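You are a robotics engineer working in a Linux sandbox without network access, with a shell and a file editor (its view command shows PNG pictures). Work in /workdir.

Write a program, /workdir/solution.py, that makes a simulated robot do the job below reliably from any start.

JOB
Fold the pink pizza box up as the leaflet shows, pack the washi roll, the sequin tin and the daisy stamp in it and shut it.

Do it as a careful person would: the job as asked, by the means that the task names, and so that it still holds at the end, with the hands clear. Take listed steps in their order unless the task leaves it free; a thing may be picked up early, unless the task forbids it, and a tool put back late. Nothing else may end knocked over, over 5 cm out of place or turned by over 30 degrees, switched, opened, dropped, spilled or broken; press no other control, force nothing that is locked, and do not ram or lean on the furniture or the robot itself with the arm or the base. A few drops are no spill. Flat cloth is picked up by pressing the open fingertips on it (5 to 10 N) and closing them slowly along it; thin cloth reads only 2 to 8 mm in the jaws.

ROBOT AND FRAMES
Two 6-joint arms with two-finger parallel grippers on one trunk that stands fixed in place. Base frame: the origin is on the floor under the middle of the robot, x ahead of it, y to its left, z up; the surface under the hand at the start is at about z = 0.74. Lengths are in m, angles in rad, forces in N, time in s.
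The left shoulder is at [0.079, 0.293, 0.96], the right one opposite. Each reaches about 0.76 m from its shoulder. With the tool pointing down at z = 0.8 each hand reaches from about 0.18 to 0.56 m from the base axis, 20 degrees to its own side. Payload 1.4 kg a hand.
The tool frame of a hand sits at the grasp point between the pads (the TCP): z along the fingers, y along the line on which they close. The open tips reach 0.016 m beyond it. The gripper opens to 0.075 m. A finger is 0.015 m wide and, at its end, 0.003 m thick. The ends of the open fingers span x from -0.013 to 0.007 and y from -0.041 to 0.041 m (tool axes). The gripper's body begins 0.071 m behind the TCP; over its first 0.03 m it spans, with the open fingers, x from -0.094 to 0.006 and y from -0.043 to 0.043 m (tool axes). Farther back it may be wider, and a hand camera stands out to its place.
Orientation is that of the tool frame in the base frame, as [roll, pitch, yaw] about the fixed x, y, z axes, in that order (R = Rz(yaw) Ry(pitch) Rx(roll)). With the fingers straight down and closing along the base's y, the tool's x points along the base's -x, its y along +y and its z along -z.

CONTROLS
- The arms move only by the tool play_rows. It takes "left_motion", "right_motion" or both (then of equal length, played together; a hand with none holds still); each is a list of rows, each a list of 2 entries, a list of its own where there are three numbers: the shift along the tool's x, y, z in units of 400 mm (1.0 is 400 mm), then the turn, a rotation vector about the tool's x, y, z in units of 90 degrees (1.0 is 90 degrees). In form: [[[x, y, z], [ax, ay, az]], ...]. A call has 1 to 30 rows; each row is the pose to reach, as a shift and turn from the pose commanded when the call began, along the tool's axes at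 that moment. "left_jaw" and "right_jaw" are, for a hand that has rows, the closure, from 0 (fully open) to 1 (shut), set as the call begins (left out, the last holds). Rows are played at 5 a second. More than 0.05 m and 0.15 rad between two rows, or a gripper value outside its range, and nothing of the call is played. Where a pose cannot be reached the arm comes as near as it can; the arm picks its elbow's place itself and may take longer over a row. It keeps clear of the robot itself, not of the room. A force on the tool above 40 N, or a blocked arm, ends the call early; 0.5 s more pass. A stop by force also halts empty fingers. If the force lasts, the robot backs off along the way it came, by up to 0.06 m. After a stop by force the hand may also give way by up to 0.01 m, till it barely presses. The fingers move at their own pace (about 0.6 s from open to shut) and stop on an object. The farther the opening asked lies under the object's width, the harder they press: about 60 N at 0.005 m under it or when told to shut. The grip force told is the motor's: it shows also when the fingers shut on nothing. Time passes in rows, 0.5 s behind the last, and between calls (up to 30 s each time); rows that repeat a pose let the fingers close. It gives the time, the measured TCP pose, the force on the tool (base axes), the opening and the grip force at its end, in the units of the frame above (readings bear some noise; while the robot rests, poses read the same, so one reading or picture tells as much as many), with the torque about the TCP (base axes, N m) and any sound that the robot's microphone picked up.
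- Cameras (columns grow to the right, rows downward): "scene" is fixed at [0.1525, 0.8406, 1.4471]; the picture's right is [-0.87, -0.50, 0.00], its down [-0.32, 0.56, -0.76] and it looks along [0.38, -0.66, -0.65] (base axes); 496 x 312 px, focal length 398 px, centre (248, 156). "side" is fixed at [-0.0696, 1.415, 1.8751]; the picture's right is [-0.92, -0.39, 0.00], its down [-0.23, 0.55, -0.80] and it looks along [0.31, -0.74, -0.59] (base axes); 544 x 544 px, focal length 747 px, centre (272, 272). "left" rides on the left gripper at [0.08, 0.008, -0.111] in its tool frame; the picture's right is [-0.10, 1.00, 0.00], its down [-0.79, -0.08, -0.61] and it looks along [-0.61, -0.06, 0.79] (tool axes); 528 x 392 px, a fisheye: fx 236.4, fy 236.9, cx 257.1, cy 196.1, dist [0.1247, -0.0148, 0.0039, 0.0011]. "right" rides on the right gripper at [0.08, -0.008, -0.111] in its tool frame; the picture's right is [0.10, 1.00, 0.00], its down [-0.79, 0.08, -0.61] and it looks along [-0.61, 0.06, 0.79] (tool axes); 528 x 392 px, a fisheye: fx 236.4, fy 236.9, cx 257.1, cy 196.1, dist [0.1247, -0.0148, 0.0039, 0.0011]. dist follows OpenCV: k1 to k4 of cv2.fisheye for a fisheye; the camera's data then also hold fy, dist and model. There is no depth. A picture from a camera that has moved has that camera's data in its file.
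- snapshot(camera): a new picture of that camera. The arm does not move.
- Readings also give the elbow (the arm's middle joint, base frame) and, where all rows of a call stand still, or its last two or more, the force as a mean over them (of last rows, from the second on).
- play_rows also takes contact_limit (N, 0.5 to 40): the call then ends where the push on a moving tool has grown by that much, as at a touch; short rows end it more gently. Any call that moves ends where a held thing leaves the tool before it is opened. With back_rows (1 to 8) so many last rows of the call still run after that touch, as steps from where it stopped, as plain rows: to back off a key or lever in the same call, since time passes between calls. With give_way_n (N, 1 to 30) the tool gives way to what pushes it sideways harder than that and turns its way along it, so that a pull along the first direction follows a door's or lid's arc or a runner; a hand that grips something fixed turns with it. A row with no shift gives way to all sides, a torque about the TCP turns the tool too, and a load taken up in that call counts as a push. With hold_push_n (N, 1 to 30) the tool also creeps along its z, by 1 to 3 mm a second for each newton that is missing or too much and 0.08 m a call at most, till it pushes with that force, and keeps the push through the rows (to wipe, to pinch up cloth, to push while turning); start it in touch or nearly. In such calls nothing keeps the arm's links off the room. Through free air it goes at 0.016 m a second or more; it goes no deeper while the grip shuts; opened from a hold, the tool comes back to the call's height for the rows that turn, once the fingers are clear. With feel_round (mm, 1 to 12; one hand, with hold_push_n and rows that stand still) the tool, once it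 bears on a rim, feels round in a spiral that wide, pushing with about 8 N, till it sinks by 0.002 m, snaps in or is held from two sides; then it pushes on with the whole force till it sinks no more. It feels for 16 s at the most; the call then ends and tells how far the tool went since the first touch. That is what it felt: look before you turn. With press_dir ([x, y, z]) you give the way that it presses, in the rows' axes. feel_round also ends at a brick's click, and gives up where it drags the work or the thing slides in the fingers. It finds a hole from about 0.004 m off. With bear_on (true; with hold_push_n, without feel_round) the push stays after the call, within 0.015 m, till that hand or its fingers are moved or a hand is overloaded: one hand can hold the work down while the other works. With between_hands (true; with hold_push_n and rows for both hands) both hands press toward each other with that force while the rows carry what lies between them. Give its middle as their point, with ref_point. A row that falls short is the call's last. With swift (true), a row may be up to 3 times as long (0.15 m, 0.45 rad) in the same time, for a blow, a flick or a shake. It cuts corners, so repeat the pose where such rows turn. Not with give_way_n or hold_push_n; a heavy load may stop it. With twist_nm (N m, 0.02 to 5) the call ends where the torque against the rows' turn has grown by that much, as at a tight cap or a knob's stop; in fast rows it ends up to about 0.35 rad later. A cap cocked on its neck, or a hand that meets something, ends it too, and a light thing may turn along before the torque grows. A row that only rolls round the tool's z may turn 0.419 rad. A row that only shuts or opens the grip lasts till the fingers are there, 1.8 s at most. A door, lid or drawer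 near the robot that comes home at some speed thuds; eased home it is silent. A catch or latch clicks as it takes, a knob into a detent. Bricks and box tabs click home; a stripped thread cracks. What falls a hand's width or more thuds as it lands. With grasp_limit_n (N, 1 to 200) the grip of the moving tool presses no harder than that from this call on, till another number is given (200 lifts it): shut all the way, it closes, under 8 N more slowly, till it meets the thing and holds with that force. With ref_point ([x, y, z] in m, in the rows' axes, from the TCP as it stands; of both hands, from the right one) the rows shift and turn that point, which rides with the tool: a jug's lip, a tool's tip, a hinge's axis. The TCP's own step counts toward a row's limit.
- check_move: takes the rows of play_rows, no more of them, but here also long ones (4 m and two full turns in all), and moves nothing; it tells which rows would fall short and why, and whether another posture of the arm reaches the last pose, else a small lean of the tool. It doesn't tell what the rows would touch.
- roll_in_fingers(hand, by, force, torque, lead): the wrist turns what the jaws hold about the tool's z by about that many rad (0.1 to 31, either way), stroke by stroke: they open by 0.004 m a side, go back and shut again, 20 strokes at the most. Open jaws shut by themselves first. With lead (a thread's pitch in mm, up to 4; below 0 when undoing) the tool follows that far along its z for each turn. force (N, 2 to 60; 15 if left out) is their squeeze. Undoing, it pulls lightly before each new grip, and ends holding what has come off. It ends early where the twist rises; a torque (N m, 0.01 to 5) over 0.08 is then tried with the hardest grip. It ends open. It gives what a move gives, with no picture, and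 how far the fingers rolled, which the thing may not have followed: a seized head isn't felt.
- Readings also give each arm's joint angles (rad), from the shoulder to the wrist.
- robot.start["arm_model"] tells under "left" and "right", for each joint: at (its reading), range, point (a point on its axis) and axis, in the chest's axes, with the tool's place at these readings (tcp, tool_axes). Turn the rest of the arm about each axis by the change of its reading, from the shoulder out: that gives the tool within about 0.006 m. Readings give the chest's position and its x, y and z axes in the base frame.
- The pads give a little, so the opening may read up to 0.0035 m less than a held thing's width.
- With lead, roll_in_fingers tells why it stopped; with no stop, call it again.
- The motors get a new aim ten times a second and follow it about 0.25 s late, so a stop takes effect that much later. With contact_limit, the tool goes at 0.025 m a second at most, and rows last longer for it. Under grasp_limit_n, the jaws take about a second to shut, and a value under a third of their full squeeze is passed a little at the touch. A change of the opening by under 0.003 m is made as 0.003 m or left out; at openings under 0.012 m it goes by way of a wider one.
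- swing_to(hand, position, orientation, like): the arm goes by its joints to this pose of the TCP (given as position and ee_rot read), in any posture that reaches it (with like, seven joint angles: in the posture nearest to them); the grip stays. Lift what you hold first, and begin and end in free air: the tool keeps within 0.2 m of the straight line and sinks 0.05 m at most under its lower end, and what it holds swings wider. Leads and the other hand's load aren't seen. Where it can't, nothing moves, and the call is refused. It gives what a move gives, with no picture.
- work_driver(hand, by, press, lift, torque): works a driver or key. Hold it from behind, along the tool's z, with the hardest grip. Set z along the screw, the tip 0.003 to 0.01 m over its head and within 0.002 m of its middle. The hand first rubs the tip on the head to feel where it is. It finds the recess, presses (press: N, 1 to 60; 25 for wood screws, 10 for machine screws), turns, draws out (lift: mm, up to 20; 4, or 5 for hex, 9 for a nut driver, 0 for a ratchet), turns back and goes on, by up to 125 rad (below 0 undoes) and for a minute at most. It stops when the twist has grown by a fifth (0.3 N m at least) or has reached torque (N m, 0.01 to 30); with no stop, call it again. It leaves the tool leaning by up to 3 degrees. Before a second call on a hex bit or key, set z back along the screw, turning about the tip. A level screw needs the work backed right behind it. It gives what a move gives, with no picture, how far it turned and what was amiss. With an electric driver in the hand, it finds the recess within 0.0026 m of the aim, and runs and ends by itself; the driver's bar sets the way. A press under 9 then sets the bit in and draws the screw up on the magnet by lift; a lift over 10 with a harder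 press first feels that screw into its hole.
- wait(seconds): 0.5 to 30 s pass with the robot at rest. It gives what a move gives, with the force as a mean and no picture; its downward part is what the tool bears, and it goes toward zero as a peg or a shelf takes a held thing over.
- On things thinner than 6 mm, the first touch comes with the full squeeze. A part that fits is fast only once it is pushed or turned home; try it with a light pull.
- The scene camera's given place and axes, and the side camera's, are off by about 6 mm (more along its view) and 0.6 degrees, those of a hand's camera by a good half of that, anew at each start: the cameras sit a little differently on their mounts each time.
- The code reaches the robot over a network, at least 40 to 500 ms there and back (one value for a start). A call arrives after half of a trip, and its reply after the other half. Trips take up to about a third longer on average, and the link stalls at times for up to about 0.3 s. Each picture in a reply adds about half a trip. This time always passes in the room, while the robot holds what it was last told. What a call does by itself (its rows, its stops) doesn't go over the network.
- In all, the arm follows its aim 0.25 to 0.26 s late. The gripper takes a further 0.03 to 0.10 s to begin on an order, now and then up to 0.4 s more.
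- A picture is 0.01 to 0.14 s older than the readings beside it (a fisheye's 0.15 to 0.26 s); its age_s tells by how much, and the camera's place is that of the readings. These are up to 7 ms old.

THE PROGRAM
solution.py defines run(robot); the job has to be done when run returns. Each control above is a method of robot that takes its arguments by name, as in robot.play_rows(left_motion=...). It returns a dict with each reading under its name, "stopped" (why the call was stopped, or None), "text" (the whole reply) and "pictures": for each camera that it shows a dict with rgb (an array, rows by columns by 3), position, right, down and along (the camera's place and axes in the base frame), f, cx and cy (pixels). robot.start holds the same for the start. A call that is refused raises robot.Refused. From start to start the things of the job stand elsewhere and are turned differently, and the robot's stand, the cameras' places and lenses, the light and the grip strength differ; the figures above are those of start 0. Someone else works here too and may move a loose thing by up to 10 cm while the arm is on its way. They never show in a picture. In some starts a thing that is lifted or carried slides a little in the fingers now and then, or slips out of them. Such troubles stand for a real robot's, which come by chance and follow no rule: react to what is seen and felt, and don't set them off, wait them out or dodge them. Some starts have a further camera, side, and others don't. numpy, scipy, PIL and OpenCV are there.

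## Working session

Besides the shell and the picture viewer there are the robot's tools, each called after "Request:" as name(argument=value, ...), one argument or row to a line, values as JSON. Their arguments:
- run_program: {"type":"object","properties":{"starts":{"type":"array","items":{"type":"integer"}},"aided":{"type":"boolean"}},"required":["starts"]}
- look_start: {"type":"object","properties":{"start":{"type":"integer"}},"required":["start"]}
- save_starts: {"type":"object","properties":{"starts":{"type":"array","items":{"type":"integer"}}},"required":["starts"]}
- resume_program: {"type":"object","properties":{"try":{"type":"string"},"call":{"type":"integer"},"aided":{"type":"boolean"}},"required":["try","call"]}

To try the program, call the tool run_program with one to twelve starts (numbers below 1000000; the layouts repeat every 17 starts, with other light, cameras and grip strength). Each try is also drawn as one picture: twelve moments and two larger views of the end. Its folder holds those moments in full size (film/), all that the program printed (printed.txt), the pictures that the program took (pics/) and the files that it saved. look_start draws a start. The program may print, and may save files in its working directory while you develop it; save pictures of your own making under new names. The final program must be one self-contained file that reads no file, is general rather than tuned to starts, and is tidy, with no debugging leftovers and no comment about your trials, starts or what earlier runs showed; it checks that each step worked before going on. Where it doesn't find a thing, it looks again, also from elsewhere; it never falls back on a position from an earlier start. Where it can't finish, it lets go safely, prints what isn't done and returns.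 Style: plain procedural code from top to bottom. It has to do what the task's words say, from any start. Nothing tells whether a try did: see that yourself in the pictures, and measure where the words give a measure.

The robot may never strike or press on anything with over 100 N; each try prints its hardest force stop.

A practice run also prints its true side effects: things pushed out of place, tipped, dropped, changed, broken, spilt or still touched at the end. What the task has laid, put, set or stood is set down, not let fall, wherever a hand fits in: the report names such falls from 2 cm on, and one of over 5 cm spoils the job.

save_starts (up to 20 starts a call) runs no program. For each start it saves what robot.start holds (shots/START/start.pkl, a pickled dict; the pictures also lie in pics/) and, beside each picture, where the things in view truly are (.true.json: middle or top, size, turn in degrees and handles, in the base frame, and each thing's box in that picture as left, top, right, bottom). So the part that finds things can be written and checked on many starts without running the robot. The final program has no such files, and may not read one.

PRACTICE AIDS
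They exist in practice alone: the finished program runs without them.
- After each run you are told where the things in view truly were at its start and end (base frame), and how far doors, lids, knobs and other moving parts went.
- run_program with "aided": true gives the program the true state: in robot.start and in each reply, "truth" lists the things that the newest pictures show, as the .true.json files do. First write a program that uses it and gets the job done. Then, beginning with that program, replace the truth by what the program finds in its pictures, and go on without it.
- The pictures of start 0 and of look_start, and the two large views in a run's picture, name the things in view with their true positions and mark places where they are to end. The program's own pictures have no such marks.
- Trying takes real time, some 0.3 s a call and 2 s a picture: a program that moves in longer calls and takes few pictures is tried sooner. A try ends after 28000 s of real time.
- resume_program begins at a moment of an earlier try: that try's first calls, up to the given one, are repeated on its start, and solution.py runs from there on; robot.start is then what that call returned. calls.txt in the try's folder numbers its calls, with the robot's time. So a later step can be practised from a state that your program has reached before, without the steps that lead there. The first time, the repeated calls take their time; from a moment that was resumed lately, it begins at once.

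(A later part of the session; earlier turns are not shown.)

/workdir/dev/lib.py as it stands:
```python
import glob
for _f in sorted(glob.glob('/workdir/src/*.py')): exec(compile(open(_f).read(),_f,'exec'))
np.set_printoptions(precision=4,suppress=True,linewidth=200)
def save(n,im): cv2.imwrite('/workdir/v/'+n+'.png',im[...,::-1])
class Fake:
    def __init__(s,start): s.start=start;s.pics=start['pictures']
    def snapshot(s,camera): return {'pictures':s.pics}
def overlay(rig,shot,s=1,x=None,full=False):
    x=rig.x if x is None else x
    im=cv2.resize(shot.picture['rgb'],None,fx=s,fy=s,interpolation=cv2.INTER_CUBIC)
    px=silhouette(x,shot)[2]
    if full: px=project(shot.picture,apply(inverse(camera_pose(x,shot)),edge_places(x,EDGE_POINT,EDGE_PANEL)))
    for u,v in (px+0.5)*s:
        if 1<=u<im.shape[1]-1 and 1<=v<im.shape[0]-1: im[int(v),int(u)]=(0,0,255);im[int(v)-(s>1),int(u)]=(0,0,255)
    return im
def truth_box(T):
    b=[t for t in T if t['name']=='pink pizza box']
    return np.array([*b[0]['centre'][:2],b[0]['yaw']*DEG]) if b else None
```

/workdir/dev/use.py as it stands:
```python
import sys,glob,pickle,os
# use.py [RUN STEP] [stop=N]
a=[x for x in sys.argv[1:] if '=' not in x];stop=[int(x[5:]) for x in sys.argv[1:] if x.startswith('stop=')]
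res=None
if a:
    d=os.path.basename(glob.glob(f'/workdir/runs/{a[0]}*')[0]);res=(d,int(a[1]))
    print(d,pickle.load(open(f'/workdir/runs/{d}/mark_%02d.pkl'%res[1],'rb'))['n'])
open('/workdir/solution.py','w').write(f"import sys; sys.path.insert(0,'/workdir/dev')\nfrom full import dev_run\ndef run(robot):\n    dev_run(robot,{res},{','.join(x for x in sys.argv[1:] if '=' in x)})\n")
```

Request:
run_program(
  starts=[17,19,20,28,30,22],
)

```text
start 17: the program ran to its end; ended at 1232 s after 461 calls; force stops 0; side effects: none; picture: runs/090_start17/film.png
truly, at the start (base frame, m): pink pizza box middle [0.422, 0.224, 0.741], turned -38.0 degrees; washi roll middle [0.449, -0.203, 0.752], turned 47.0 degrees; pink pizza box inside top [0.423, 0.225, 0.743], turned -38.0 degrees; sequin tin middle [0.412, -0.137, 0.752], turned 59.0 degrees; daisy stamp middle [0.346, -0.103, 0.753], turned 39.0 degrees; pink pizza box front wall middle [0.364, 0.151, 0.741], turned to -0.0 degrees (shut 90.0, open 0.0); pink pizza box wall top middle [0.347, 0.129, 0.741], turned to -0.0 degrees (shut 90.0, open 0.0); goods tray middle [0.404, -0.146, 0.746], turned 47.0 degrees; pink pizza box inner wall middle [0.331, 0.108, 0.741], turned to 0.0 degrees (shut 90.0, open 0.0); pink pizza box left front ear middle [0.284, 0.211, 0.741], turned to -0.0 degrees (shut 90.0, open 0.0); pink pizza box left side middle [0.343, 0.286, 0.741], turned to -0.0 degrees (shut 90.0, open 0.0); pink pizza box right front ear middle [0.442, 0.087, 0.741], turned to -0.0 degrees (shut 90.0, open 0.0); pink pizza box right side middle [0.501, 0.162, 0.741], turned to -0.0 degrees (shut 90.0, open 0.0); pink pizza box back wall middle [0.479, 0.298, 0.741], turned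 to -0.0 degrees (shut 90.0, open 0.0); pink pizza box left back ear middle [0.4, 0.359, 0.741], turned to 0.0 degrees (shut 90.0, open 0.0); pink pizza box right back ear middle [0.558, 0.235, 0.741], turned to 0.0 degrees (shut 90.0, open 0.0)
truly, at the end (base frame, m): pink pizza box middle [0.423, 0.174, 0.741], turned 8.0 degrees; pink pizza box inside top [0.423, 0.175, 0.743], turned 8.0 degrees; sequin tin middle [0.395, 0.167, 0.751], turned 134.0 degrees; pink pizza box left back ear middle [0.365, 0.232, 0.766], turned to 89.6 degrees (shut 90.0, open 0.0); pink pizza box left front ear middle [0.386, 0.102, 0.766], turned to 89.6 degrees (shut 90.0, open 0.0); pink pizza box back wall middle [0.413, 0.242, 0.766], turned to 89.7 degrees (shut 90.0, open 0.0); pink pizza box wall top middle [0.433, 0.108, 0.79], turned to 85.8 degrees (shut 90.0, open 0.0); goods tray middle [0.406, -0.141, 0.746], turned 48.0 degrees; pink pizza box front wall middle [0.434, 0.105, 0.766], turned to 89.4 degrees (shut 90.0, open 0.0); pink pizza box inner wall middle [0.433, 0.112, 0.766], turned to 93.4 degrees (shut 90.0, open 0.0); pink pizza box lid flap middle [0.432, 0.116, 0.769], turned to 89.2 degrees (shut 90.0, open 0.0); pink pizza box right back ear middle [0.463, 0.246, 0.766], turned to 89.6 degrees (shut 90.0, open 0.0); pink pizza box left side middle [0.347, 0.162, 0.766], turned to 89.2 degrees (shut 90.0, open 0.0); pink pizza box left lid wing middle [0.351, 0.166, 0.771], turned to 88.4 degrees (shut 90.0, open 0.0); pink pizza box lid middle [0.423, 0.179, 0.789], turned to 91.0 degrees (shut 90.0, open 0.0); pink pizza box right front ear middle [0.48, 0.115, 0.766], turned to 89.6 degrees (shut 90.0, open 0.0)
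truly, parts that move: pink pizza box front wall turns from 90 (shut) to 0 (open) degrees: -0 at the start, -0.4 to 91.1 on the way, 89.4 at the end; pink pizza box wall top turns from 90 (shut) to 0 (open) degrees: -0 at the start, -0.3 to 97.8 on the way, 85.8 at the end; pink pizza box inner wall turns from 90 (shut) to 0 (open) degrees: 0 at the start, 0 to 108.8 on the way, 93.4 at the end; pink pizza box left front ear turns from 90 (shut) to 0 (open) degrees: -0 at the start, -12.6 to 148.4 on the way, 89.6 at the end; pink pizza box left side turns from 90 (shut) to 0 (open) degrees: -0 at the start, -0 to 142.4 on the way, 89.2 at the end; pink pizza box right front ear turns from 90 (shut) to 0 (open) degrees: -0 at the start, -12.3 to 147.8 on the way, 89.6 at the end; pink pizza box right side turns from 90 (shut) to 0 (open) degrees: -0 at the start, -0.1 to 142.2 on the way, 89.2 at the end; pink pizza box back wall turns from 90 (shut) to 0 (open) degrees: -0 at the start, -0.8 to 90.6 on the way, 89.7 at the end

start 19: the program ran to its end; ended at 1117 s after 394 calls; force stops 0; side effects: none; picture: runs/090_start19/film.png
truly, at the start (base frame, m): pink pizza box middle [0.424, 0.111, 0.741], turned 28.0 degrees; washi roll middle [0.486, -0.208, 0.752], turned 128.0 degrees; pink pizza box inside top [0.423, 0.112, 0.743], turned 28.0 degrees; sequin tin middle [0.414, -0.234, 0.752], turned 140.0 degrees; daisy stamp middle [0.37, -0.294, 0.753], turned 120.0 degrees; goods tray middle [0.422, -0.243, 0.746], turned 128.0 degrees; pink pizza box left side middle [0.335, 0.064, 0.741], turned to -0.0 degrees (shut 90.0, open 0.0); pink pizza box left back ear middle [0.292, 0.146, 0.741], turned to 0.0 degrees (shut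 90.0, open 0.0); pink pizza box left front ear middle [0.379, -0.02, 0.741], turned to -0.0 degrees (shut 90.0, open 0.0); pink pizza box left lid wing middle [0.258, 0.232, 0.741], turned to 0.0 degrees (shut 90.0, open 0.0); pink pizza box back wall middle [0.38, 0.193, 0.741], turned to -0.0 degrees (shut 90.0, open 0.0); pink pizza box front wall middle [0.467, 0.028, 0.741], turned to -0.0 degrees (shut 90.0, open 0.0); pink pizza box wall top middle [0.48, 0.004, 0.741], turned to -0.0 degrees (shut 90.0, open 0.0); pink pizza box lid middle [0.339, 0.271, 0.741], turned to 0.0 degrees (shut 90.0, open 0.0); pink pizza box inner wall middle [0.492, -0.02, 0.741], turned to 0.0 degrees (shut 90.0, open 0.0); pink pizza box right side middle [0.513, 0.157, 0.741], turned to -0.0 degrees (shut 90.0, open 0.0)
truly, at the end (base frame, m): pink pizza box middle [0.341, 0.151, 0.742], turned 3.0 degrees; washi roll middle [0.486, -0.208, 0.752], turned 128.0 degrees; pink pizza box inside top [0.34, 0.152, 0.743], turned 3.0 degrees; sequin tin middle [0.414, -0.234, 0.752], turned 140.0 degrees; daisy stamp middle [0.37, -0.294, 0.753], turned 120.0 degrees; pink pizza box lid flap middle [0.327, 0.415, 0.742], turned to 0.1 degrees (shut 90.0, open 0.0); pink pizza box lid middle [0.331, 0.332, 0.742], turned to 0.0 degrees (shut 90.0, open 0.0); goods tray middle [0.422, -0.243, 0.746], turned 128.0 degrees; pink pizza box left lid wing middle [0.241, 0.33, 0.742], turned to 0.2 degrees (shut 90.0, open 0.0); pink pizza box right lid wing middle [0.421, 0.339, 0.742], turned to 0.6 degrees (shut 90.0, open 0.0); pink pizza box back wall middle [0.336, 0.244, 0.742], turned to -0.0 degrees (shut 90.0, open 0.0); pink pizza box left back ear middle [0.287, 0.216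, 0.766], turned to 85.7 degrees (shut 90.0, open 0.0); pink pizza box right back ear middle [0.387, 0.221, 0.766], turned to 85.7 degrees (shut 90.0, open 0.0); pink pizza box left side middle [0.264, 0.147, 0.766], turned to 89.1 degrees (shut 90.0, open 0.0); pink pizza box right side middle [0.417, 0.155, 0.766], turned to 89.1 degrees (shut 90.0, open 0.0); pink pizza box wall top middle [0.344, 0.085, 0.79], turned to 80.4 degrees (shut 90.0, open 0.0)
truly, parts that move: pink pizza box left side turns from 90 (shut) to 0 (open) degrees: -0 at the start, -0 to 141.3 on the way, 89.1 at the end; pink pizza box left back ear turns from 90 (shut) to 0 (open) degrees: 0 at the start, -10.7 to 147.2 on the way, 85.7 at the end; pink pizza box left front ear turns from 90 (shut) to 0 (open) degrees: -0 at the start, -10.4 to 146.3 on the way, 89.6 at the end; pink pizza box left lid wing turns from 90 (shut) to 0 (open) degrees: 0 at the start, 0 to 0.3 on the way, 0.2 at the end; pink pizza box back wall turns from 90 (shut) to 0 (open) degrees: -0 at the start, -2.5 to 4.6 on the way, -0 at the end; pink pizza box front wall turns from 90 (shut) to 0 (open) degrees: -0 at the start, -0.4 to 91.1 on the way, 89.5 at the end; pink pizza box wall top turns from 90 (shut) to 0 (open) degrees: -0 at the start, -0.4 to 97.4 on the way, 80.4 at the end; pink pizza box lid turns from 90 (shut) to 0 (open) degrees: 0 at the start, -0.9 to 1.8 on the way, 0 at the end
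Tried to fold the back wall up, but the right arm can't reach [0.346 0.087 0.743].
Tried to fold the back wall up, but the right arm can't reach [0.501 0.131 0.765].
Tried to fold the back wall up, but the right arm can't reach [0.501 0.131 0.765].
Tried to fold the back wall up, but the right arm can't reach [0.501 0.131 0.765].
Not done: fold the back wall up; fold the left wing in; fold the right wing in; fold the flap in; pack the washi roll; pack the sequin tin; pack the daisy stamp; shut the lid.

start 20: the program ran to its end; ended at 1298 s after 451 calls; force stops 0; side effects: none; picture: runs/090_start20/film.png
truly, at the start (base frame, m): pink pizza box middle [0.443, 0.106, 0.741], turned -74.0 degrees; washi roll middle [0.613, -0.11, 0.752], turned -172.0 degrees; pink pizza box inside top [0.444, 0.106, 0.743], turned -74.0 degrees; sequin tin middle [0.599, -0.185, 0.752], turned -160.0 degrees; daisy stamp middle [0.629, -0.253, 0.753], turned -180.0 degrees; pink pizza box inner wall middle [0.3, 0.066, 0.741], turned to -0.0 degrees (shut 90.0, open 0.0); pink pizza box wall top middle [0.326, 0.073, 0.741], turned to -0.0 degrees (shut 90.0, open 0.0); pink pizza box front wall middle [0.353, 0.081, 0.741], turned to -0.0 degrees (shut 90.0, open 0.0); pink pizza box left front ear middle [0.324, 0.177, 0.741], turned to -0.0 degrees (shut 90.0, open 0.0); pink pizza box right front ear middle [0.378, -0.017, 0.741], turned to -0.0 degrees (shut 90.0, open 0.0); pink pizza box left side middle [0.416, 0.203, 0.741], turned to -0.0 degrees (shut 90.0, open 0.0); pink pizza box right side middle [0.469, 0.009, 0.741], turned to -0.0 degrees (shut 90.0, open 0.0); goods tray middle [0.611, -0.183, 0.746], turned -172.0 degrees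; pink pizza box back wall middle [0.532, 0.131, 0.741], turned to -0.0 degrees (shut 90.0, open 0.0); pink pizza box left back ear middle [0.505, 0.227, 0.741], turned to 0.0 degrees (shut 90.0, open 0.0); pink pizza box right back ear middle [0.559, 0.034, 0.741], turned to 0.0 degrees (shut 90.0, open 0.0)
truly, at the end (base frame, m): pink pizza box middle [0.417, 0.174, 0.741], turned 8.0 degrees; washi roll middle [0.404, 0.216, 0.751], turned -105.0 degrees; sequin tin middle [0.38, 0.18, 0.751], turned -72.0 degrees; daisy stamp middle [0.446, 0.194, 0.752], turned -81.0 degrees; pink pizza box left back ear middle [0.358, 0.233, 0.766], turned to 89.4 degrees (shut 90.0, open 0.0); pink pizza box left front ear middle [0.379, 0.102, 0.766], turned to 89.6 degrees (shut 90.0, open 0.0); pink pizza box back wall middle [0.407, 0.244, 0.766], turned to 87.3 degrees (shut 90.0, open 0.0); pink pizza box wall top middle [0.426, 0.109, 0.79], turned to 86.2 degrees (shut 90.0, open 0.0); pink pizza box front wall middle [0.427, 0.106, 0.766], turned to 89.4 degrees (shut 90.0, open 0.0); pink pizza box lid flap middle [0.425, 0.117, 0.772], turned to 87.5 degrees (shut 90.0, open 0.0); pink pizza box inner wall middle [0.426, 0.113, 0.766], turned to 93.0 degrees (shut 90.0, open 0.0); pink pizza box left side middle [0.341, 0.163, 0.766], turned to 89.2 degrees (shut 90.0, open 0.0); pink pizza box left lid wing middle [0.344, 0.168, 0.772], turned to 88.0 degrees (shut 90.0, open 0.0); pink pizza box lid middle [0.416, 0.182, 0.79], turned to 92.0 degrees (shut 90.0, open 0.0); pink pizza box right front ear middle [0.473, 0.116, 0.766], turned to 89.6 degrees (shut 90.0, open 0.0); pink pizza box right lid wing middle [0.487, 0.189, 0.772], turned to 90.3 degrees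 (shut 90.0, open 0.0)
truly, parts that move: pink pizza box inner wall turns from 90 (shut) to 0 (open) degrees: -0 at the start, -0 to 107 on the way, 93 at the end; pink pizza box wall top turns from 90 (shut) to 0 (open) degrees: -0 at the start, -0.4 to 97 on the way, 86.2 at the end; pink pizza box front wall turns from 90 (shut) to 0 (open) degrees: -0 at the start, -0.9 to 91.8 on the way, 89.4 at the end; pink pizza box left front ear turns from 90 (shut) to 0 (open) degrees: -0 at the start, -12 to 148.5 on the way, 89.6 at the end; pink pizza box right front ear turns from 90 (shut) to 0 (open) degrees: -0 at the start, -11.3 to 148.2 on the way, 89.6 at the end; pink pizza box left side turns from 90 (shut) to 0 (open) degrees: -0 at the start, -0 to 142.1 on the way, 89.2 at the end; pink pizza box right side turns from 90 (shut) to 0 (open) degrees: -0 at the start, -0 to 141.7 on the way, 89.2 at the end; pink pizza box back wall turns from 90 (shut) to 0 (open) degrees: -0 at the start, -0.8 to 90.5 on the way, 87.3 at the end

start 28: the program ran to its end; ended at 1318 s after 462 calls; force stops 0; side effects: none; picture: runs/090_start28/film.png
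truly, at the start (base frame, m): pink pizza box middle [0.447, 0.184, 0.741], turned -52.0 degrees; washi roll middle [0.481, -0.12, 0.752], turned 68.0 degrees; pink pizza box inside top [0.448, 0.185, 0.743], turned -52.0 degrees; sequin tin middle [0.423, -0.071, 0.752], turned 80.0 degrees; daisy stamp middle [0.349, -0.062, 0.753], turned 60.0 degrees; pink pizza box left front ear middle [0.31, 0.206, 0.741], turned to -0.0 degrees (shut 90.0, open 0.0); goods tray middle [0.419, -0.082, 0.746], turned 68.0 degrees; pink pizza box front wall middle [0.373, 0.127, 0.741], turned to -0.0 degrees (shut 90.0, open 0.0); pink pizza box left side middle [0.385, 0.264, 0.741], turned to -0.0 degrees (shut 90.0, open 0.0); pink pizza box wall top middle [0.351, 0.11, 0.741], turned to -0.0 degrees (shut 90.0, open 0.0); pink pizza box inner wall middle [0.33, 0.094, 0.741], turned to 0.0 degrees (shut 90.0, open 0.0); pink pizza box left back ear middle [0.458, 0.321, 0.741], turned to 0.0 degrees (shut 90.0, open 0.0); pink pizza box right front ear middle [0.433, 0.047, 0.741], turned to -0.0 degrees (shut 90.0, open 0.0); pink pizza box back wall middle [0.52, 0.241, 0.741], turned to -0.0 degrees (shut 90.0, open 0.0); pink pizza box right side middle [0.508, 0.105, 0.741], turned to -0.0 degrees (shut 90.0, open 0.0); pink pizza box right back ear middle [0.581, 0.162, 0.741], turned to 0.0 degrees (shut 90.0, open 0.0)
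truly, at the end (base frame, m): pink pizza box middle [0.408, 0.172, 0.741], turned 9.0 degrees; washi roll middle [0.396, 0.211, 0.751], turned 145.0 degrees; pink pizza box inside top [0.408, 0.173, 0.743], turned 9.0 degrees; sequin tin middle [0.382, 0.165, 0.751], turned 163.0 degrees; pink pizza box left back ear middle [0.348, 0.229, 0.766], turned to 89.6 degrees (shut 90.0, open 0.0); goods tray middle [0.421, -0.083, 0.746], turned 68.0 degrees; pink pizza box left front ear middle [0.372, 0.099, 0.766], turned to 89.6 degrees (shut 90.0, open 0.0); pink pizza box back wall middle [0.397, 0.24, 0.766], turned to 89.7 degrees (shut 90.0, open 0.0); pink pizza box wall top middle [0.419, 0.106, 0.79], turned to 87.2 degrees (shut 90.0, open 0.0); pink pizza box front wall middle [0.419, 0.103, 0.766], turned to 89.4 degrees (shut 90.0, open 0.0); pink pizza box inner wall middle [0.418, 0.11, 0.766], turned to 91.9 degrees (shut 90.0, open 0.0); pink pizza box right back ear middle [0.446, 0.245, 0.766], turned to 89.6 degrees (shut 90.0, open 0.0); pink pizza box lid flap middle [0.417, 0.114, 0.768], turned to 89.1 degrees (shut 90.0, open 0.0); pink pizza box left side middle [0.332, 0.159, 0.766], turned to 89.2 degrees (shut 90.0, open 0.0); pink pizza box left lid wing middle [0.336, 0.162, 0.771], turned to 88.2 degrees (shut 90.0, open 0.0); pink pizza box lid middle [0.407, 0.177, 0.789], turned to 91.0 degrees (shut 90.0, open 0.0)
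truly, parts that move: pink pizza box left front ear turns from 90 (shut) to 0 (open) degrees: -0 at the start, -10.9 to 148.1 on the way, 89.6 at the end; pink pizza box front wall turns from 90 (shut) to 0 (open) degrees: -0 at the start, -0.1 to 91.5 on the way, 89.4 at the end; pink pizza box left side turns from 90 (shut) to 0 (open) degrees: -0 at the start, -0 to 141.6 on the way, 89.2 at the end; pink pizza box wall top turns from 90 (shut) to 0 (open) degrees: -0 at the start, -0.3 to 97.3 on the way, 87.2 at the end; pink pizza box inner wall turns from 90 (shut) to 0 (open) degrees: 0 at the start, 0 to 107 on the way, 91.9 at the end; pink pizza box left back ear turns from 90 (shut) to 0 (open) degrees: 0 at the start, -11.2 to 147.6 on the way, 89.6 at the end; pink pizza box right front ear turns from 90 (shut) to 0 (open) degrees: -0 at the start, -10.4 to 148.5 on the way, 89.6 at the end; pink pizza box back wall turns from 90 (shut) to 0 (open) degrees: -0 at the start, -1.1 to 90.6 on the way, 89.7 at the end

start 30: the program ran to its end; ended at 1247 s after 449 calls; force stops 0; side effects: none; picture: runs/090_start30/film.png
truly, at the start (base frame, m): pink pizza box middle [0.365, 0.073, 0.741], turned -83.0 degrees; washi roll middle [0.55, -0.173, 0.752], turned 131.0 degrees; pink pizza box inside top [0.366, 0.073, 0.743], turned -83.0 degrees; sequin tin middle [0.48, -0.202, 0.752], turned 143.0 degrees; daisy stamp middle [0.439, -0.264, 0.753], turned 123.0 degrees; pink pizza box front wall middle [0.272, 0.061, 0.741], turned to -0.0 degrees (shut 90.0, open 0.0); pink pizza box wall top middle [0.245, 0.058, 0.741], turned to -0.0 degrees (shut 90.0, open 0.0); goods tray middle [0.488, -0.211, 0.746], turned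 131.0 degrees; pink pizza box inner wall middle [0.218, 0.055, 0.741], turned to 0.0 degrees (shut 90.0, open 0.0); pink pizza box left front ear middle [0.258, 0.161, 0.741], turned to -0.0 degrees (shut 90.0, open 0.0); pink pizza box right front ear middle [0.283, -0.039, 0.741], turned to -0.0 degrees (shut 90.0, open 0.0); pink pizza box left side middle [0.352, 0.173, 0.741], turned to -0.0 degrees (shut 90.0, open 0.0); pink pizza box right side middle [0.377, -0.027, 0.741], turned to -0.0 degrees (shut 90.0, open 0.0); pink pizza box back wall middle [0.457, 0.085, 0.741], turned to -0.0 degrees (shut 90.0, open 0.0); pink pizza box left back ear middle [0.444, 0.185, 0.741], turned to 0.0 degrees (shut 90.0, open 0.0); pink pizza box right back ear middle [0.469, -0.015, 0.741], turned to 0.0 degrees (shut 90.0, open 0.0)
truly, at the end (base frame, m): pink pizza box middle [0.425, 0.177, 0.741], turned 10.0 degrees; washi roll middle [0.417, 0.216, 0.751], turned -145.0 degrees; sequin tin middle [0.397, 0.173, 0.751], turned -113.0 degrees; daisy stamp middle [0.453, 0.172, 0.752], turned 179.0 degrees; pink pizza box left back ear middle [0.365, 0.234, 0.766], turned to 89.6 degrees (shut 90.0, open 0.0); pink pizza box left front ear middle [0.389, 0.104, 0.766], turned to 89.6 degrees (shut 90.0, open 0.0); pink pizza box back wall middle [0.414, 0.245, 0.766], turned to 89.9 degrees (shut 90.0, open 0.0); pink pizza box wall top middle [0.436, 0.112, 0.79], turned to 84.4 degrees (shut 90.0, open 0.0); pink pizza box front wall middle [0.437, 0.109, 0.766], turned to 89.4 degrees (shut 90.0, open 0.0); pink pizza box inner wall middle [0.436, 0.116, 0.766], turned to 94.7 degrees (shut 90.0, open 0.0); pink pizza box lid flap middle [0.435, 0.119, 0.767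], turned to 88.7 degrees (shut 90.0, open 0.0); pink pizza box right back ear middle [0.463, 0.25, 0.766], turned to 89.6 degrees (shut 90.0, open 0.0); pink pizza box left side middle [0.35, 0.164, 0.766], turned to 89.3 degrees (shut 90.0, open 0.0); pink pizza box left lid wing middle [0.353, 0.168, 0.77], turned to 88.5 degrees (shut 90.0, open 0.0); pink pizza box lid middle [0.424, 0.182, 0.788], turned to 91.5 degrees (shut 90.0, open 0.0); pink pizza box right lid wing middle [0.496, 0.192, 0.77], turned to 90.0 degrees (shut 90.0, open 0.0)
truly, parts that move: pink pizza box front wall turns from 90 (shut) to 0 (open) degrees: -0 at the start, -0.3 to 91.7 on the way, 89.4 at the end; pink pizza box wall top turns from 90 (shut) to 0 (open) degrees: -0 at the start, -0.3 to 98 on the way, 84.4 at the end; pink pizza box inner wall turns from 90 (shut) to 0 (open) degrees: 0 at the start, 0 to 107.7 on the way, 94.7 at the end; pink pizza box left front ear turns from 90 (shut) to 0 (open) degrees: -0 at the start, -11.2 to 147.2 on the way, 89.6 at the end; pink pizza box right front ear turns from 90 (shut) to 0 (open) degrees: -0 at the start, -12 to 147.8 on the way, 89.6 at the end; pink pizza box left side turns from 90 (shut) to 0 (open) degrees: -0 at the start, -0 to 141.7 on the way, 89.3 at the end; pink pizza box right side turns from 90 (shut) to 0 (open) degrees: -0 at the start, -0 to 142 on the way, 89.3 at the end; pink pizza box back wall turns from 90 (shut) to 0 (open) degrees: -0 at the start, -0.9 to 90.6 on the way, 89.9 at the end

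start 22: the program ran to its end; ended at 1305 s after 475 calls; force stops 0; side effects: none; picture: runs/090_start22/film.png
truly, at the start (base frame, m): pink pizza box middle [0.51, 0.081, 0.741], turned -46.0 degrees; washi roll middle [0.491, -0.198, 0.752], turned -138.0 degrees; pink pizza box inside top [0.511, 0.082, 0.743], turned -46.0 degrees; sequin tin middle [0.522, -0.267, 0.752], turned -126.0 degrees; daisy stamp middle [0.586, -0.307, 0.753], turned -146.0 degrees; pink pizza box left front ear middle [0.372, 0.088, 0.741], turned to -0.0 degrees (shut 90.0, open 0.0); pink pizza box inner wall middle [0.403, -0.021, 0.741], turned to 0.0 degrees (shut 90.0, open 0.0); pink pizza box wall top middle [0.423, -0.002, 0.741], turned to -0.0 degrees (shut 90.0, open 0.0); pink pizza box front wall middle [0.443, 0.017, 0.741], turned to -0.0 degrees (shut 90.0, open 0.0); pink pizza box left side middle [0.441, 0.154, 0.741], turned to -0.0 degrees (shut 90.0, open 0.0); goods tray middle [0.531, -0.259, 0.746], turned -138.0 degrees; pink pizza box right front ear middle [0.511, -0.057, 0.741], turned to -0.0 degrees (shut 90.0, open 0.0); pink pizza box left back ear middle [0.508, 0.218, 0.741], turned to 0.0 degrees (shut 90.0, open 0.0); pink pizza box right side middle [0.58, 0.008, 0.741], turned to -0.0 degrees (shut 90.0, open 0.0); pink pizza box back wall middle [0.578, 0.145, 0.741], turned to -0.0 degrees (shut 90.0, open 0.0); pink pizza box right back ear middle [0.647, 0.072, 0.741], turned to 0.0 degrees (shut 90.0, open 0.0)
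truly, at the end (base frame, m): pink pizza box middle [0.416, 0.173, 0.741], turned 9.0 degrees; daisy stamp middle [0.451, 0.163, 0.752], turned 174.0 degrees; pink pizza box left back ear middle [0.356, 0.23, 0.766], turned to 89.6 degrees (shut 90.0, open 0.0); pink pizza box back wall middle [0.405, 0.242, 0.766], turned to 89.9 degrees (shut 90.0, open 0.0); pink pizza box wall top middle [0.427, 0.108, 0.79], turned to 87.6 degrees (shut 90.0, open 0.0); pink pizza box front wall middle [0.427, 0.105, 0.766], turned to 89.4 degrees (shut 90.0, open 0.0); pink pizza box right back ear middle [0.455, 0.246, 0.766], turned to 89.6 degrees (shut 90.0, open 0.0); pink pizza box inner wall middle [0.426, 0.112, 0.766], turned to 91.5 degrees (shut 90.0, open 0.0); pink pizza box lid flap middle [0.426, 0.115, 0.768], turned to 89.1 degrees (shut 90.0, open 0.0); pink pizza box lid middle [0.415, 0.178, 0.788], turned to 91.1 degrees (shut 90.0, open 0.0); pink pizza box left side middle [0.34, 0.161, 0.766], turned to 89.3 degrees (shut 90.0, open 0.0); pink pizza box left lid wing middle [0.344, 0.164, 0.77], turned to 88.9 degrees (shut 90.0, open 0.0); pink pizza box right front ear middle [0.474, 0.116, 0.766], turned to 89.6 degrees (shut 90.0, open 0.0); pink pizza box right side middle [0.492, 0.186, 0.766], turned to 89.3 degrees (shut 90.0, open 0.0); goods tray middle [0.532, -0.259, 0.746], turned -137.0 degrees
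truly, parts that move: pink pizza box left front ear turns from 90 (shut) to 0 (open) degrees: -0 at the start, -11.8 to 148.1 on the way, 89.6 at the end; pink pizza box inner wall turns from 90 (shut) to 0 (open) degrees: 0 at the start, 0 to 107.3 on the way, 91.5 at the end; pink pizza box wall top turns from 90 (shut) to 0 (open) degrees: -0 at the start, -0.3 to 97.6 on the way, 87.6 at the end; pink pizza box front wall turns from 90 (shut) to 0 (open) degrees: -0 at the start, -0 to 91.1 on the way, 89.4 at the end; pink pizza box left side turns from 90 (shut) to 0 (open) degrees: -0 at the start, -0 to 142 on the way, 89.3 at the end; pink pizza box right front ear turns from 90 (shut) to 0 (open) degrees: -0 at the start, -12.2 to 147.8 on the way, 89.6 at the end; pink pizza box left back ear turns from 90 (shut) to 0 (open) degrees: 0 at the start, -12.1 to 147.9 on the way, 89.6 at the end; pink pizza box right side turns from 90 (shut) to 0 (open) degrees: -0 at the start, -0 to 142.2 on the way, 89.3 at the end
```

View /workdir/runs/090_start19/film.png

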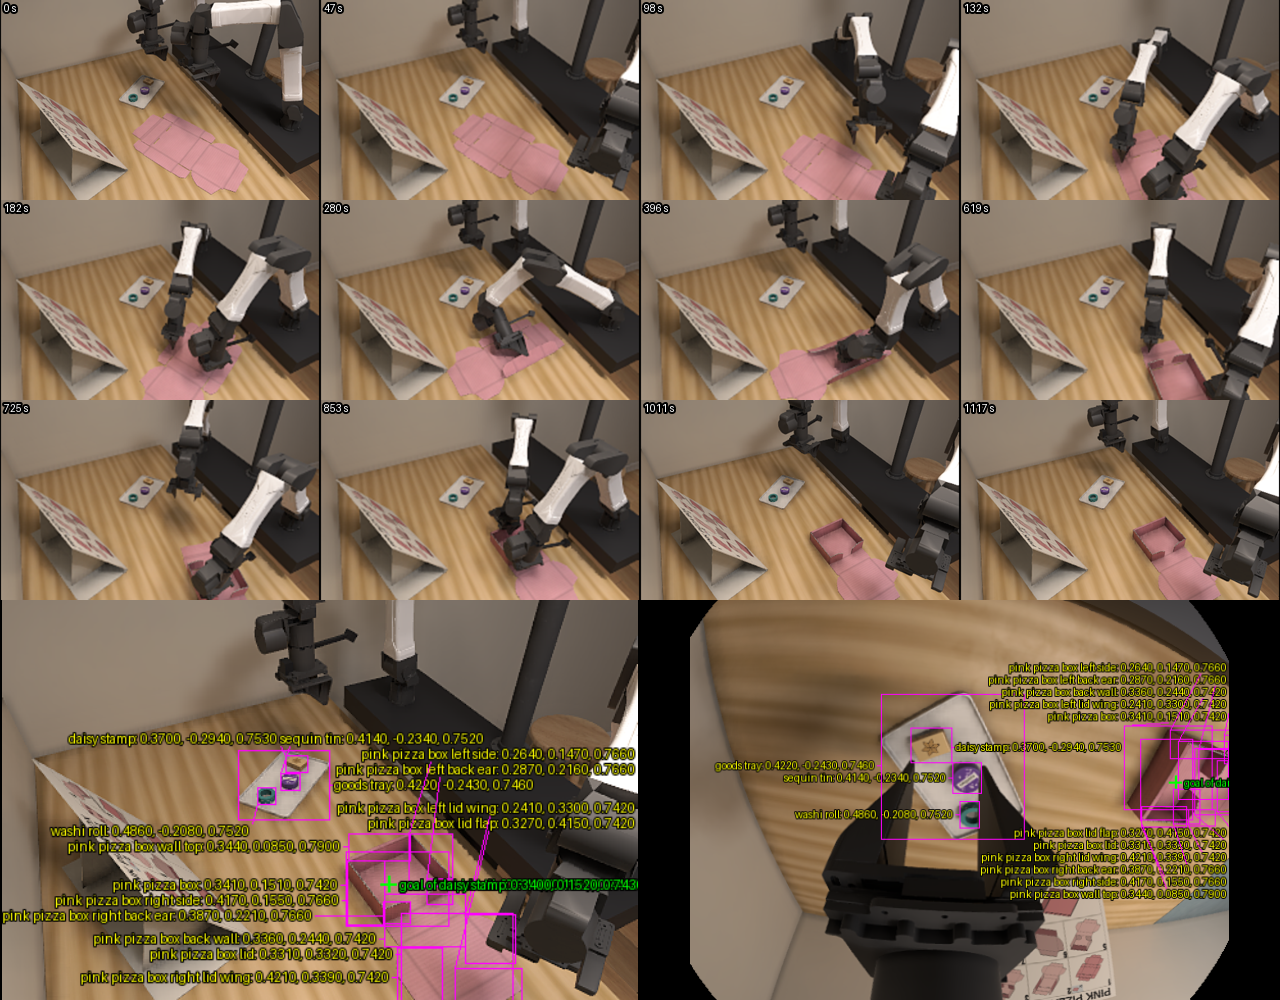

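```bash
cd /workdir && cp solution.py old/solution_090.py; ls runs/090_start19; ls runs/090_start19/pics | tail -30 | tr '\n' ' '; tail -150 runs/090_start19/calls.txt | cut -c1-150 | head -100
```

```text
calls.txt
film
film.png
pics
printed.txt
solution.py
356_right.json 356_right.png 367_left.json 367_left.png 368_right.json 368_right.png 381_scene.json 381_scene.png 382_side.json 382_side.png 383_left.json 383_left.png 384_right.json 384_right.png 399_scene.json 399_scene.png 400_side.json 400_side.png 401_left.json 401_left.png 402_right.json 402_right.png 417_scene.json 417_scene.png 418_side.json 418_side.png 419_left.json 419_left.png 420_right.json 420_right.png 245 709.7 s play_rows
246 711.0 s play_rows
247 714.0 s play_rows
248 717.0 s play_rows
249 717.4 s snapshot
250 718.2 s snapshot
251 725.5 s play_rows
252 727.4 s play_rows
253 730.2 s play_rows
254 734.6 s play_rows
255 736.5 s play_rows
256 737.9 s play_rows
257 740.0 s play_rows
258 747.1 s play_rows
259 748.5 s play_rows
260 751.5 s play_rows
261 754.4 s play_rows
262 757.2 s play_rows
263 759.6 s play_rows
264 768.5 s wait
265 772.1 s play_rows
266 773.9 s play_rows
267 776.7 s play_rows
268 779.9 s play_rows
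269 784.5 s play_rows
270 785.0 s snapshot
271 785.5 s snapshot
272 792.7 s play_rows
273 798.4 s play_rows
274 800.9 s play_rows
275 803.3 s play_rows
276 808.1 s play_rows
277 809.5 s play_rows
278 811.5 s play_rows
279 813.7 s play_rows
280 819.3 s play_rows
281 819.8 s snapshot
282 820.4 s snapshot
283 826.2 s play_rows
284 828.1 s play_rows
285 830.5 s play_rows
286 834.6 s play_rows
287 836.5 s play_rows
288 839.3 s play_rows
289 842.1 s play_rows
290 844.9 s play_rows
291 847.6 s play_rows
292 850.4 s play_rows
293 853.3 s play_rows
294 855.0 s play_rows
295 857.4 s play_rows
296 860.2 s play_rows
297 862.8 s play_rows
298 867.4 s play_rows
299 869.2 s play_rows
300 870.9 s play_rows
301 873.0 s play_rows
302 874.4 s play_rows
303 876.9 s play_rows
304 879.2 s play_rows
305 880.6 s play_rows
306 883.1 s play_rows
307 887.2 s play_rows
308 887.6 s snapshot
309 888.3 s snapshot
310 904.9 s play_rows
311 910.1 s play_rows
312 912.4 s play_rows
313 914.1 s play_rows
314 915.9 s play_rows
315 921.8 s wait
316 924.2 s play_rows
317 926.3 s play_rows
318 931.8 s play_rows
319 932.3 s snapshot
320 933.0 s snapshot
321 942.9 s play_rows
322 944.7 s play_rows
323 947.1 s play_rows
324 948.9 s play_rows
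325 950.5 s play_rows
326 951.8 s play_rows
327 954.5 s play_rows
328 955.6 s swing_to
329 957.1 s play_rows
330 959.6 s play_rows
331 964.4 s play_rows
332 964.8 s snapshot
333 965.5 s snapshot
334 966.1 s snapshot
335 966.8 s snapshot
336 981.2 s play_rows
337 983.8 s play_rows
338 986.2 s play_rows
339 988.0 s play_rows
340 990.3 s play_rows
341 992.1 s play_rows
342 994.7 s play_rows
343 996.3 s play_rows
344 999.0 s play_rows
```

```bash
cd /workdir && python3 dev/use.py stop=10 tries=2
```

```text
(no output)
```

Request:
run_program(
  starts=[19],
  aided=true,
)

```text
start 19: the program ran to its end; ended at 969 s after 326 calls; force stops 0; side effects: swap box front is still touched; swap box inner is still touched; picture: runs/091_start19/film.png
truly, at the start (base frame, m): pink pizza box middle [0.424, 0.111, 0.741], turned 28.0 degrees; washi roll middle [0.486, -0.208, 0.752], turned 128.0 degrees; pink pizza box inside top [0.423, 0.112, 0.743], turned 28.0 degrees; sequin tin middle [0.414, -0.234, 0.752], turned 140.0 degrees; daisy stamp middle [0.37, -0.294, 0.753], turned 120.0 degrees; goods tray middle [0.422, -0.243, 0.746], turned 128.0 degrees; pink pizza box left side middle [0.335, 0.064, 0.741], turned to -0.0 degrees (shut 90.0, open 0.0); pink pizza box left back ear middle [0.292, 0.146, 0.741], turned to 0.0 degrees (shut 90.0, open 0.0); pink pizza box left front ear middle [0.379, -0.02, 0.741], turned to -0.0 degrees (shut 90.0, open 0.0); pink pizza box left lid wing middle [0.258, 0.232, 0.741], turned to 0.0 degrees (shut 90.0, open 0.0); pink pizza box back wall middle [0.38, 0.193, 0.741], turned to -0.0 degrees (shut 90.0, open 0.0); pink pizza box front wall middle [0.467, 0.028, 0.741], turned to -0.0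 degrees (shut 90.0, open 0.0); pink pizza box wall top middle [0.48, 0.004, 0.741], turned to -0.0 degrees (shut 90.0, open 0.0); pink pizza box lid middle [0.339, 0.271, 0.741], turned to 0.0 degrees (shut 90.0, open 0.0); pink pizza box inner wall middle [0.492, -0.02, 0.741], turned to 0.0 degrees (shut 90.0, open 0.0); pink pizza box right side middle [0.513, 0.157, 0.741], turned to -0.0 degrees (shut 90.0, open 0.0)
truly, at the end (base frame, m): pink pizza box middle [0.478, 0.18, 0.742], turned 31.0 degrees; washi roll middle [0.486, -0.208, 0.752], turned 128.0 degrees; pink pizza box inside top [0.477, 0.181, 0.744], turned 31.0 degrees; sequin tin middle [0.414, -0.234, 0.752], turned 140.0 degrees; daisy stamp middle [0.37, -0.294, 0.753], turned 120.0 degrees; pink pizza box wall top middle [0.512, 0.124, 0.791], turned to 88.1 degrees (shut 90.0, open 0.0); pink pizza box inner wall middle [0.51, 0.126, 0.767], turned to 92.5 degrees (shut 90.0, open 0.0); pink pizza box front wall middle [0.514, 0.121, 0.767], turned to 90.5 degrees (shut 90.0, open 0.0); pink pizza box left front ear middle [0.471, 0.099, 0.767], turned to 90.0 degrees (shut 90.0, open 0.0); pink pizza box left side middle [0.412, 0.14, 0.766], turned to 89.2 degrees (shut 90.0, open 0.0); pink pizza box right side middle [0.544, 0.22, 0.766], turned to 89.2 degrees (shut 90.0, open 0.0); pink pizza box lid flap middle [0.365, 0.364, 0.87], turned to 1.4 degrees (shut 90.0, open 0.0); pink pizza box left back ear middle [0.401, 0.211, 0.766], turned to 88.1 degrees (shut 90.0, open 0.0); pink pizza box right back ear middle [0.486, 0.263, 0.766], turned to 87.8 degrees (shut 90.0, open 0.0); pink pizza box back wall middle [0.433, 0.254, 0.757], turned to 40.9 degrees (shut 90.0, open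 0.0); pink pizza box left lid wing middle [0.32, 0.266, 0.817], turned to 0.9 degrees (shut 90.0, open 0.0)
truly, parts that move: pink pizza box left side turns from 90 (shut) to 0 (open) degrees: -0 at the start, -0.1 to 141.5 on the way, 89.2 at the end; pink pizza box left back ear turns from 90 (shut) to 0 (open) degrees: 0 at the start, -11.1 to 148.3 on the way, 88.1 at the end; pink pizza box left front ear turns from 90 (shut) to 0 (open) degrees: -0 at the start, -10.8 to 147.8 on the way, 90 at the end; pink pizza box left lid wing turns from 90 (shut) to 0 (open) degrees: 0 at the start, 0 to 1.5 on the way, 0.9 at the end; pink pizza box back wall turns from 90 (shut) to 0 (open) degrees: -0 at the start, -1.1 to 85.4 on the way, 40.9 at the end; pink pizza box front wall turns from 90 (shut) to 0 (open) degrees: -0 at the start, -0.4 to 91 on the way, 90.5 at the end; pink pizza box wall top turns from 90 (shut) to 0 (open) degrees: -0 at the start, -0.3 to 97.8 on the way, 88.1 at the end; pink pizza box lid turns from 90 (shut) to 0 (open) degrees: 0 at the start, -0.1 to 12.4 on the way, 0.4 at the end
all steps done | retries: 0
```

```bash
cd /workdir && grep -v "stops so far" runs/091_start19/trace.txt | cut -c1-200 | tail -12; cat dev/refit.py; python3 -c "
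from PIL import Image
ims=[Image.open(f'runs/090_start19/pics/{n}.png') for n in ['308_left','309_right','319_left','320_right']]
W=Image.new('RGB',(1056,784))
for i,m in enumerate(ims): W.paste(m,(i%2*528,i//2*392))
W.save('v/a.png')" || ls runs/090_start19/pics | grep png | tr '\n' ' '
```

```text
      fits l62r65
[221 648s] #6 fold the left back ear in: Ls=85 Rs=85 Lfe=84 Rfe=87 Lbe=87 box 378,322,-10 est-7+3-0
      fits l60r82 l72r75
[239 707s] #7 fold the right back ear in: Ls=85 Rs=86 Lfe=84 Rfe=87 Lbe=87 Rbe=86 box 377,323,-10 est-6+4+0
      fits l71r78
[260 772s] #8 fold the front wall up: Ls=84 Rs=85 Lfe=88 Rfe=88 Lbe=87 Rbe=86 fw=49 Lw=1 box 377,323,-10 est-7+5+0
      fits l71r48
   [291] ['heard: click, click']
[309 914s] #9 roll the inner wall over: Ls=89 Rs=89 Lbe=87 Rbe=86 fw=89 top=90 Lw=1 box 360,175,2 est-7+5+1
      fits l60r60 l65r71l76r80l74r75l83r77 l84r83
[326 969s] #10 fold the back wall up: Ls=89 Rs=89 Lfe=90 Lbe=88 Rbe=88 fw=90 top=88 in=92 bw=41 flap=1 box 478,179,31 est-5+3+1
      fits l78 l70
import sys,glob,pickle,time; sys.path.insert(0,'/workdir/dev')
from harness import *
import lib,full
# refit.py RUN n1,n2,.. [creases] [wide|near]
d=glob.glob(f'/workdir/runs/{sys.argv[1]}*')[0]
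L={e['n']:e for e in pickle.load(open(d+'/log.pkl','rb'))};ns=[int(a) for a in sys.argv[2].split(',')]
creases=[c for c in sys.argv[3].split(',') if c] if len(sys.argv)>3 else []
rig=SimpleNamespace(**L[ns[0]]['rig'])
class R:
    n=0;t=0;truth=L[ns[-1]]['r']['truth']
    def snapshot(s,camera): return [L[n]['r'] for n in ns if L[n]['kw']['camera']==camera][0]
rig.robot=R()
shots=[take(rig,L[n]['kw']['camera']) for n in ns]
search={'wide':(0.3,np.pi),'near':(0.14,0.8)}[sys.argv[4]] if len(sys.argv)>4 else None
if search and search[0]>0.2: rig.x[SLOT['box']]=0.42,0.18,0
t=time.time();print(lib.fit_all(rig,shots,creases,search),full.SH,'%.1fs'%(time.time()-t))
print(' '.join(f'{SHORT.get(h,h)}={crease(rig,h):.0f}' for h in HINGES));tell(rig,'truth')
000_left.png 000_right.png 000_scene.png 000_side.png 002_scene.png 003_side.png 004_left.png 005_right.png 008_right.png 009_right.png 012_right.png 015_right.png 018_right.png 022_left.png 023_left.png 026_left.png 030_left.png 033_left.png 046_left.png 047_right.png 048_scene.png 049_side.png 059_left.png 061_right.png 062_scene.png 063_side.png 073_left.png 074_right.png 075_scene.png 076_side.png 086_left.png 087_right.png 088_scene.png 089_side.png 099_left.png 100_right.png 101_scene.png 102_side.png 111_left.png 112_right.png 113_scene.png 114_side.png 140_left.png 141_right.png 150_right.png 173_left.png 174_right.png 188_left.png 189_right.png 200_left.png 201_right.png 220_left.png 221_right.png 240_left.png 241_right.png 253_left.png 254_right.png 273_left.png 274_right.png 292_left.png 293_right.png 315_left.png 316_right.png 327_left.png 328_right.png 355_left.png 356_right.png 367_left.png 368_right.png 381_scene.png 382_side.png 383_left.png 384_right.png 399_scene.png 400_side.png 401_left.png 402_right.png 417_scene.png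 418_side.png 419_left.png 420_right.png Traceback (most recent call last):
  File "<string>", line 3, in <module>
    ims=[Image.open(f'runs/090_start19/pics/{n}.png') for n in ['308_left','309_right','319_left','320_right']]
         ~~~~~~~~~~^^^^^^^^^^^^^^^^^^^^^^^^^^^^^^^^^^
    fp = builtins.open(filename, "rb")
FileNotFoundError: [Errno 2] No such file or directory: 'runs/090_start19/pics/308_left.png'
```

```bash
cd /workdir && python3 -c "
from PIL import Image
ims=[Image.open(f'runs/090_start19/pics/{n}.png') for n in ['355_left','356_right','367_left','368_right']]
W=Image.new('RGB',(1056,784))
for i,m in enumerate(ims): W.paste(m,(i%2*528,i//2*392))
W.save('v/a.png')"; cat runs/090_start19/pics/367_left.json | head -c 1200; echo; python3 - <<'E'
import pickle
L=pickle.load(open('/workdir/runs/091_start19/log.pkl','rb'))
print([(e['n'],e['kw']['camera']) for e in L if e['name']=='snapshot'][-10:])
E
```

```text
{"position": [0.2748, 0.3317, 1.0058], "right": [-0.0716, 0.9973, 0.0175], "down": [0.7162, 0.0392, 0.6968], "along": [0.6942, 0.0624, -0.7171], "f": 236.4, "cx": 257.1, "cy": 196.1, "fy": 236.9, "dist": [0.1247, -0.0148, 0.0039, 0.0011], "model": "fisheye", "age_s": 0.22}
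[(259, 'left'), (260, 'right'), (270, 'left'), (271, 'right'), (297, 'left'), (298, 'right'), (308, 'left'), (309, 'right'), (315, 'left'), (326, 'left')]
```

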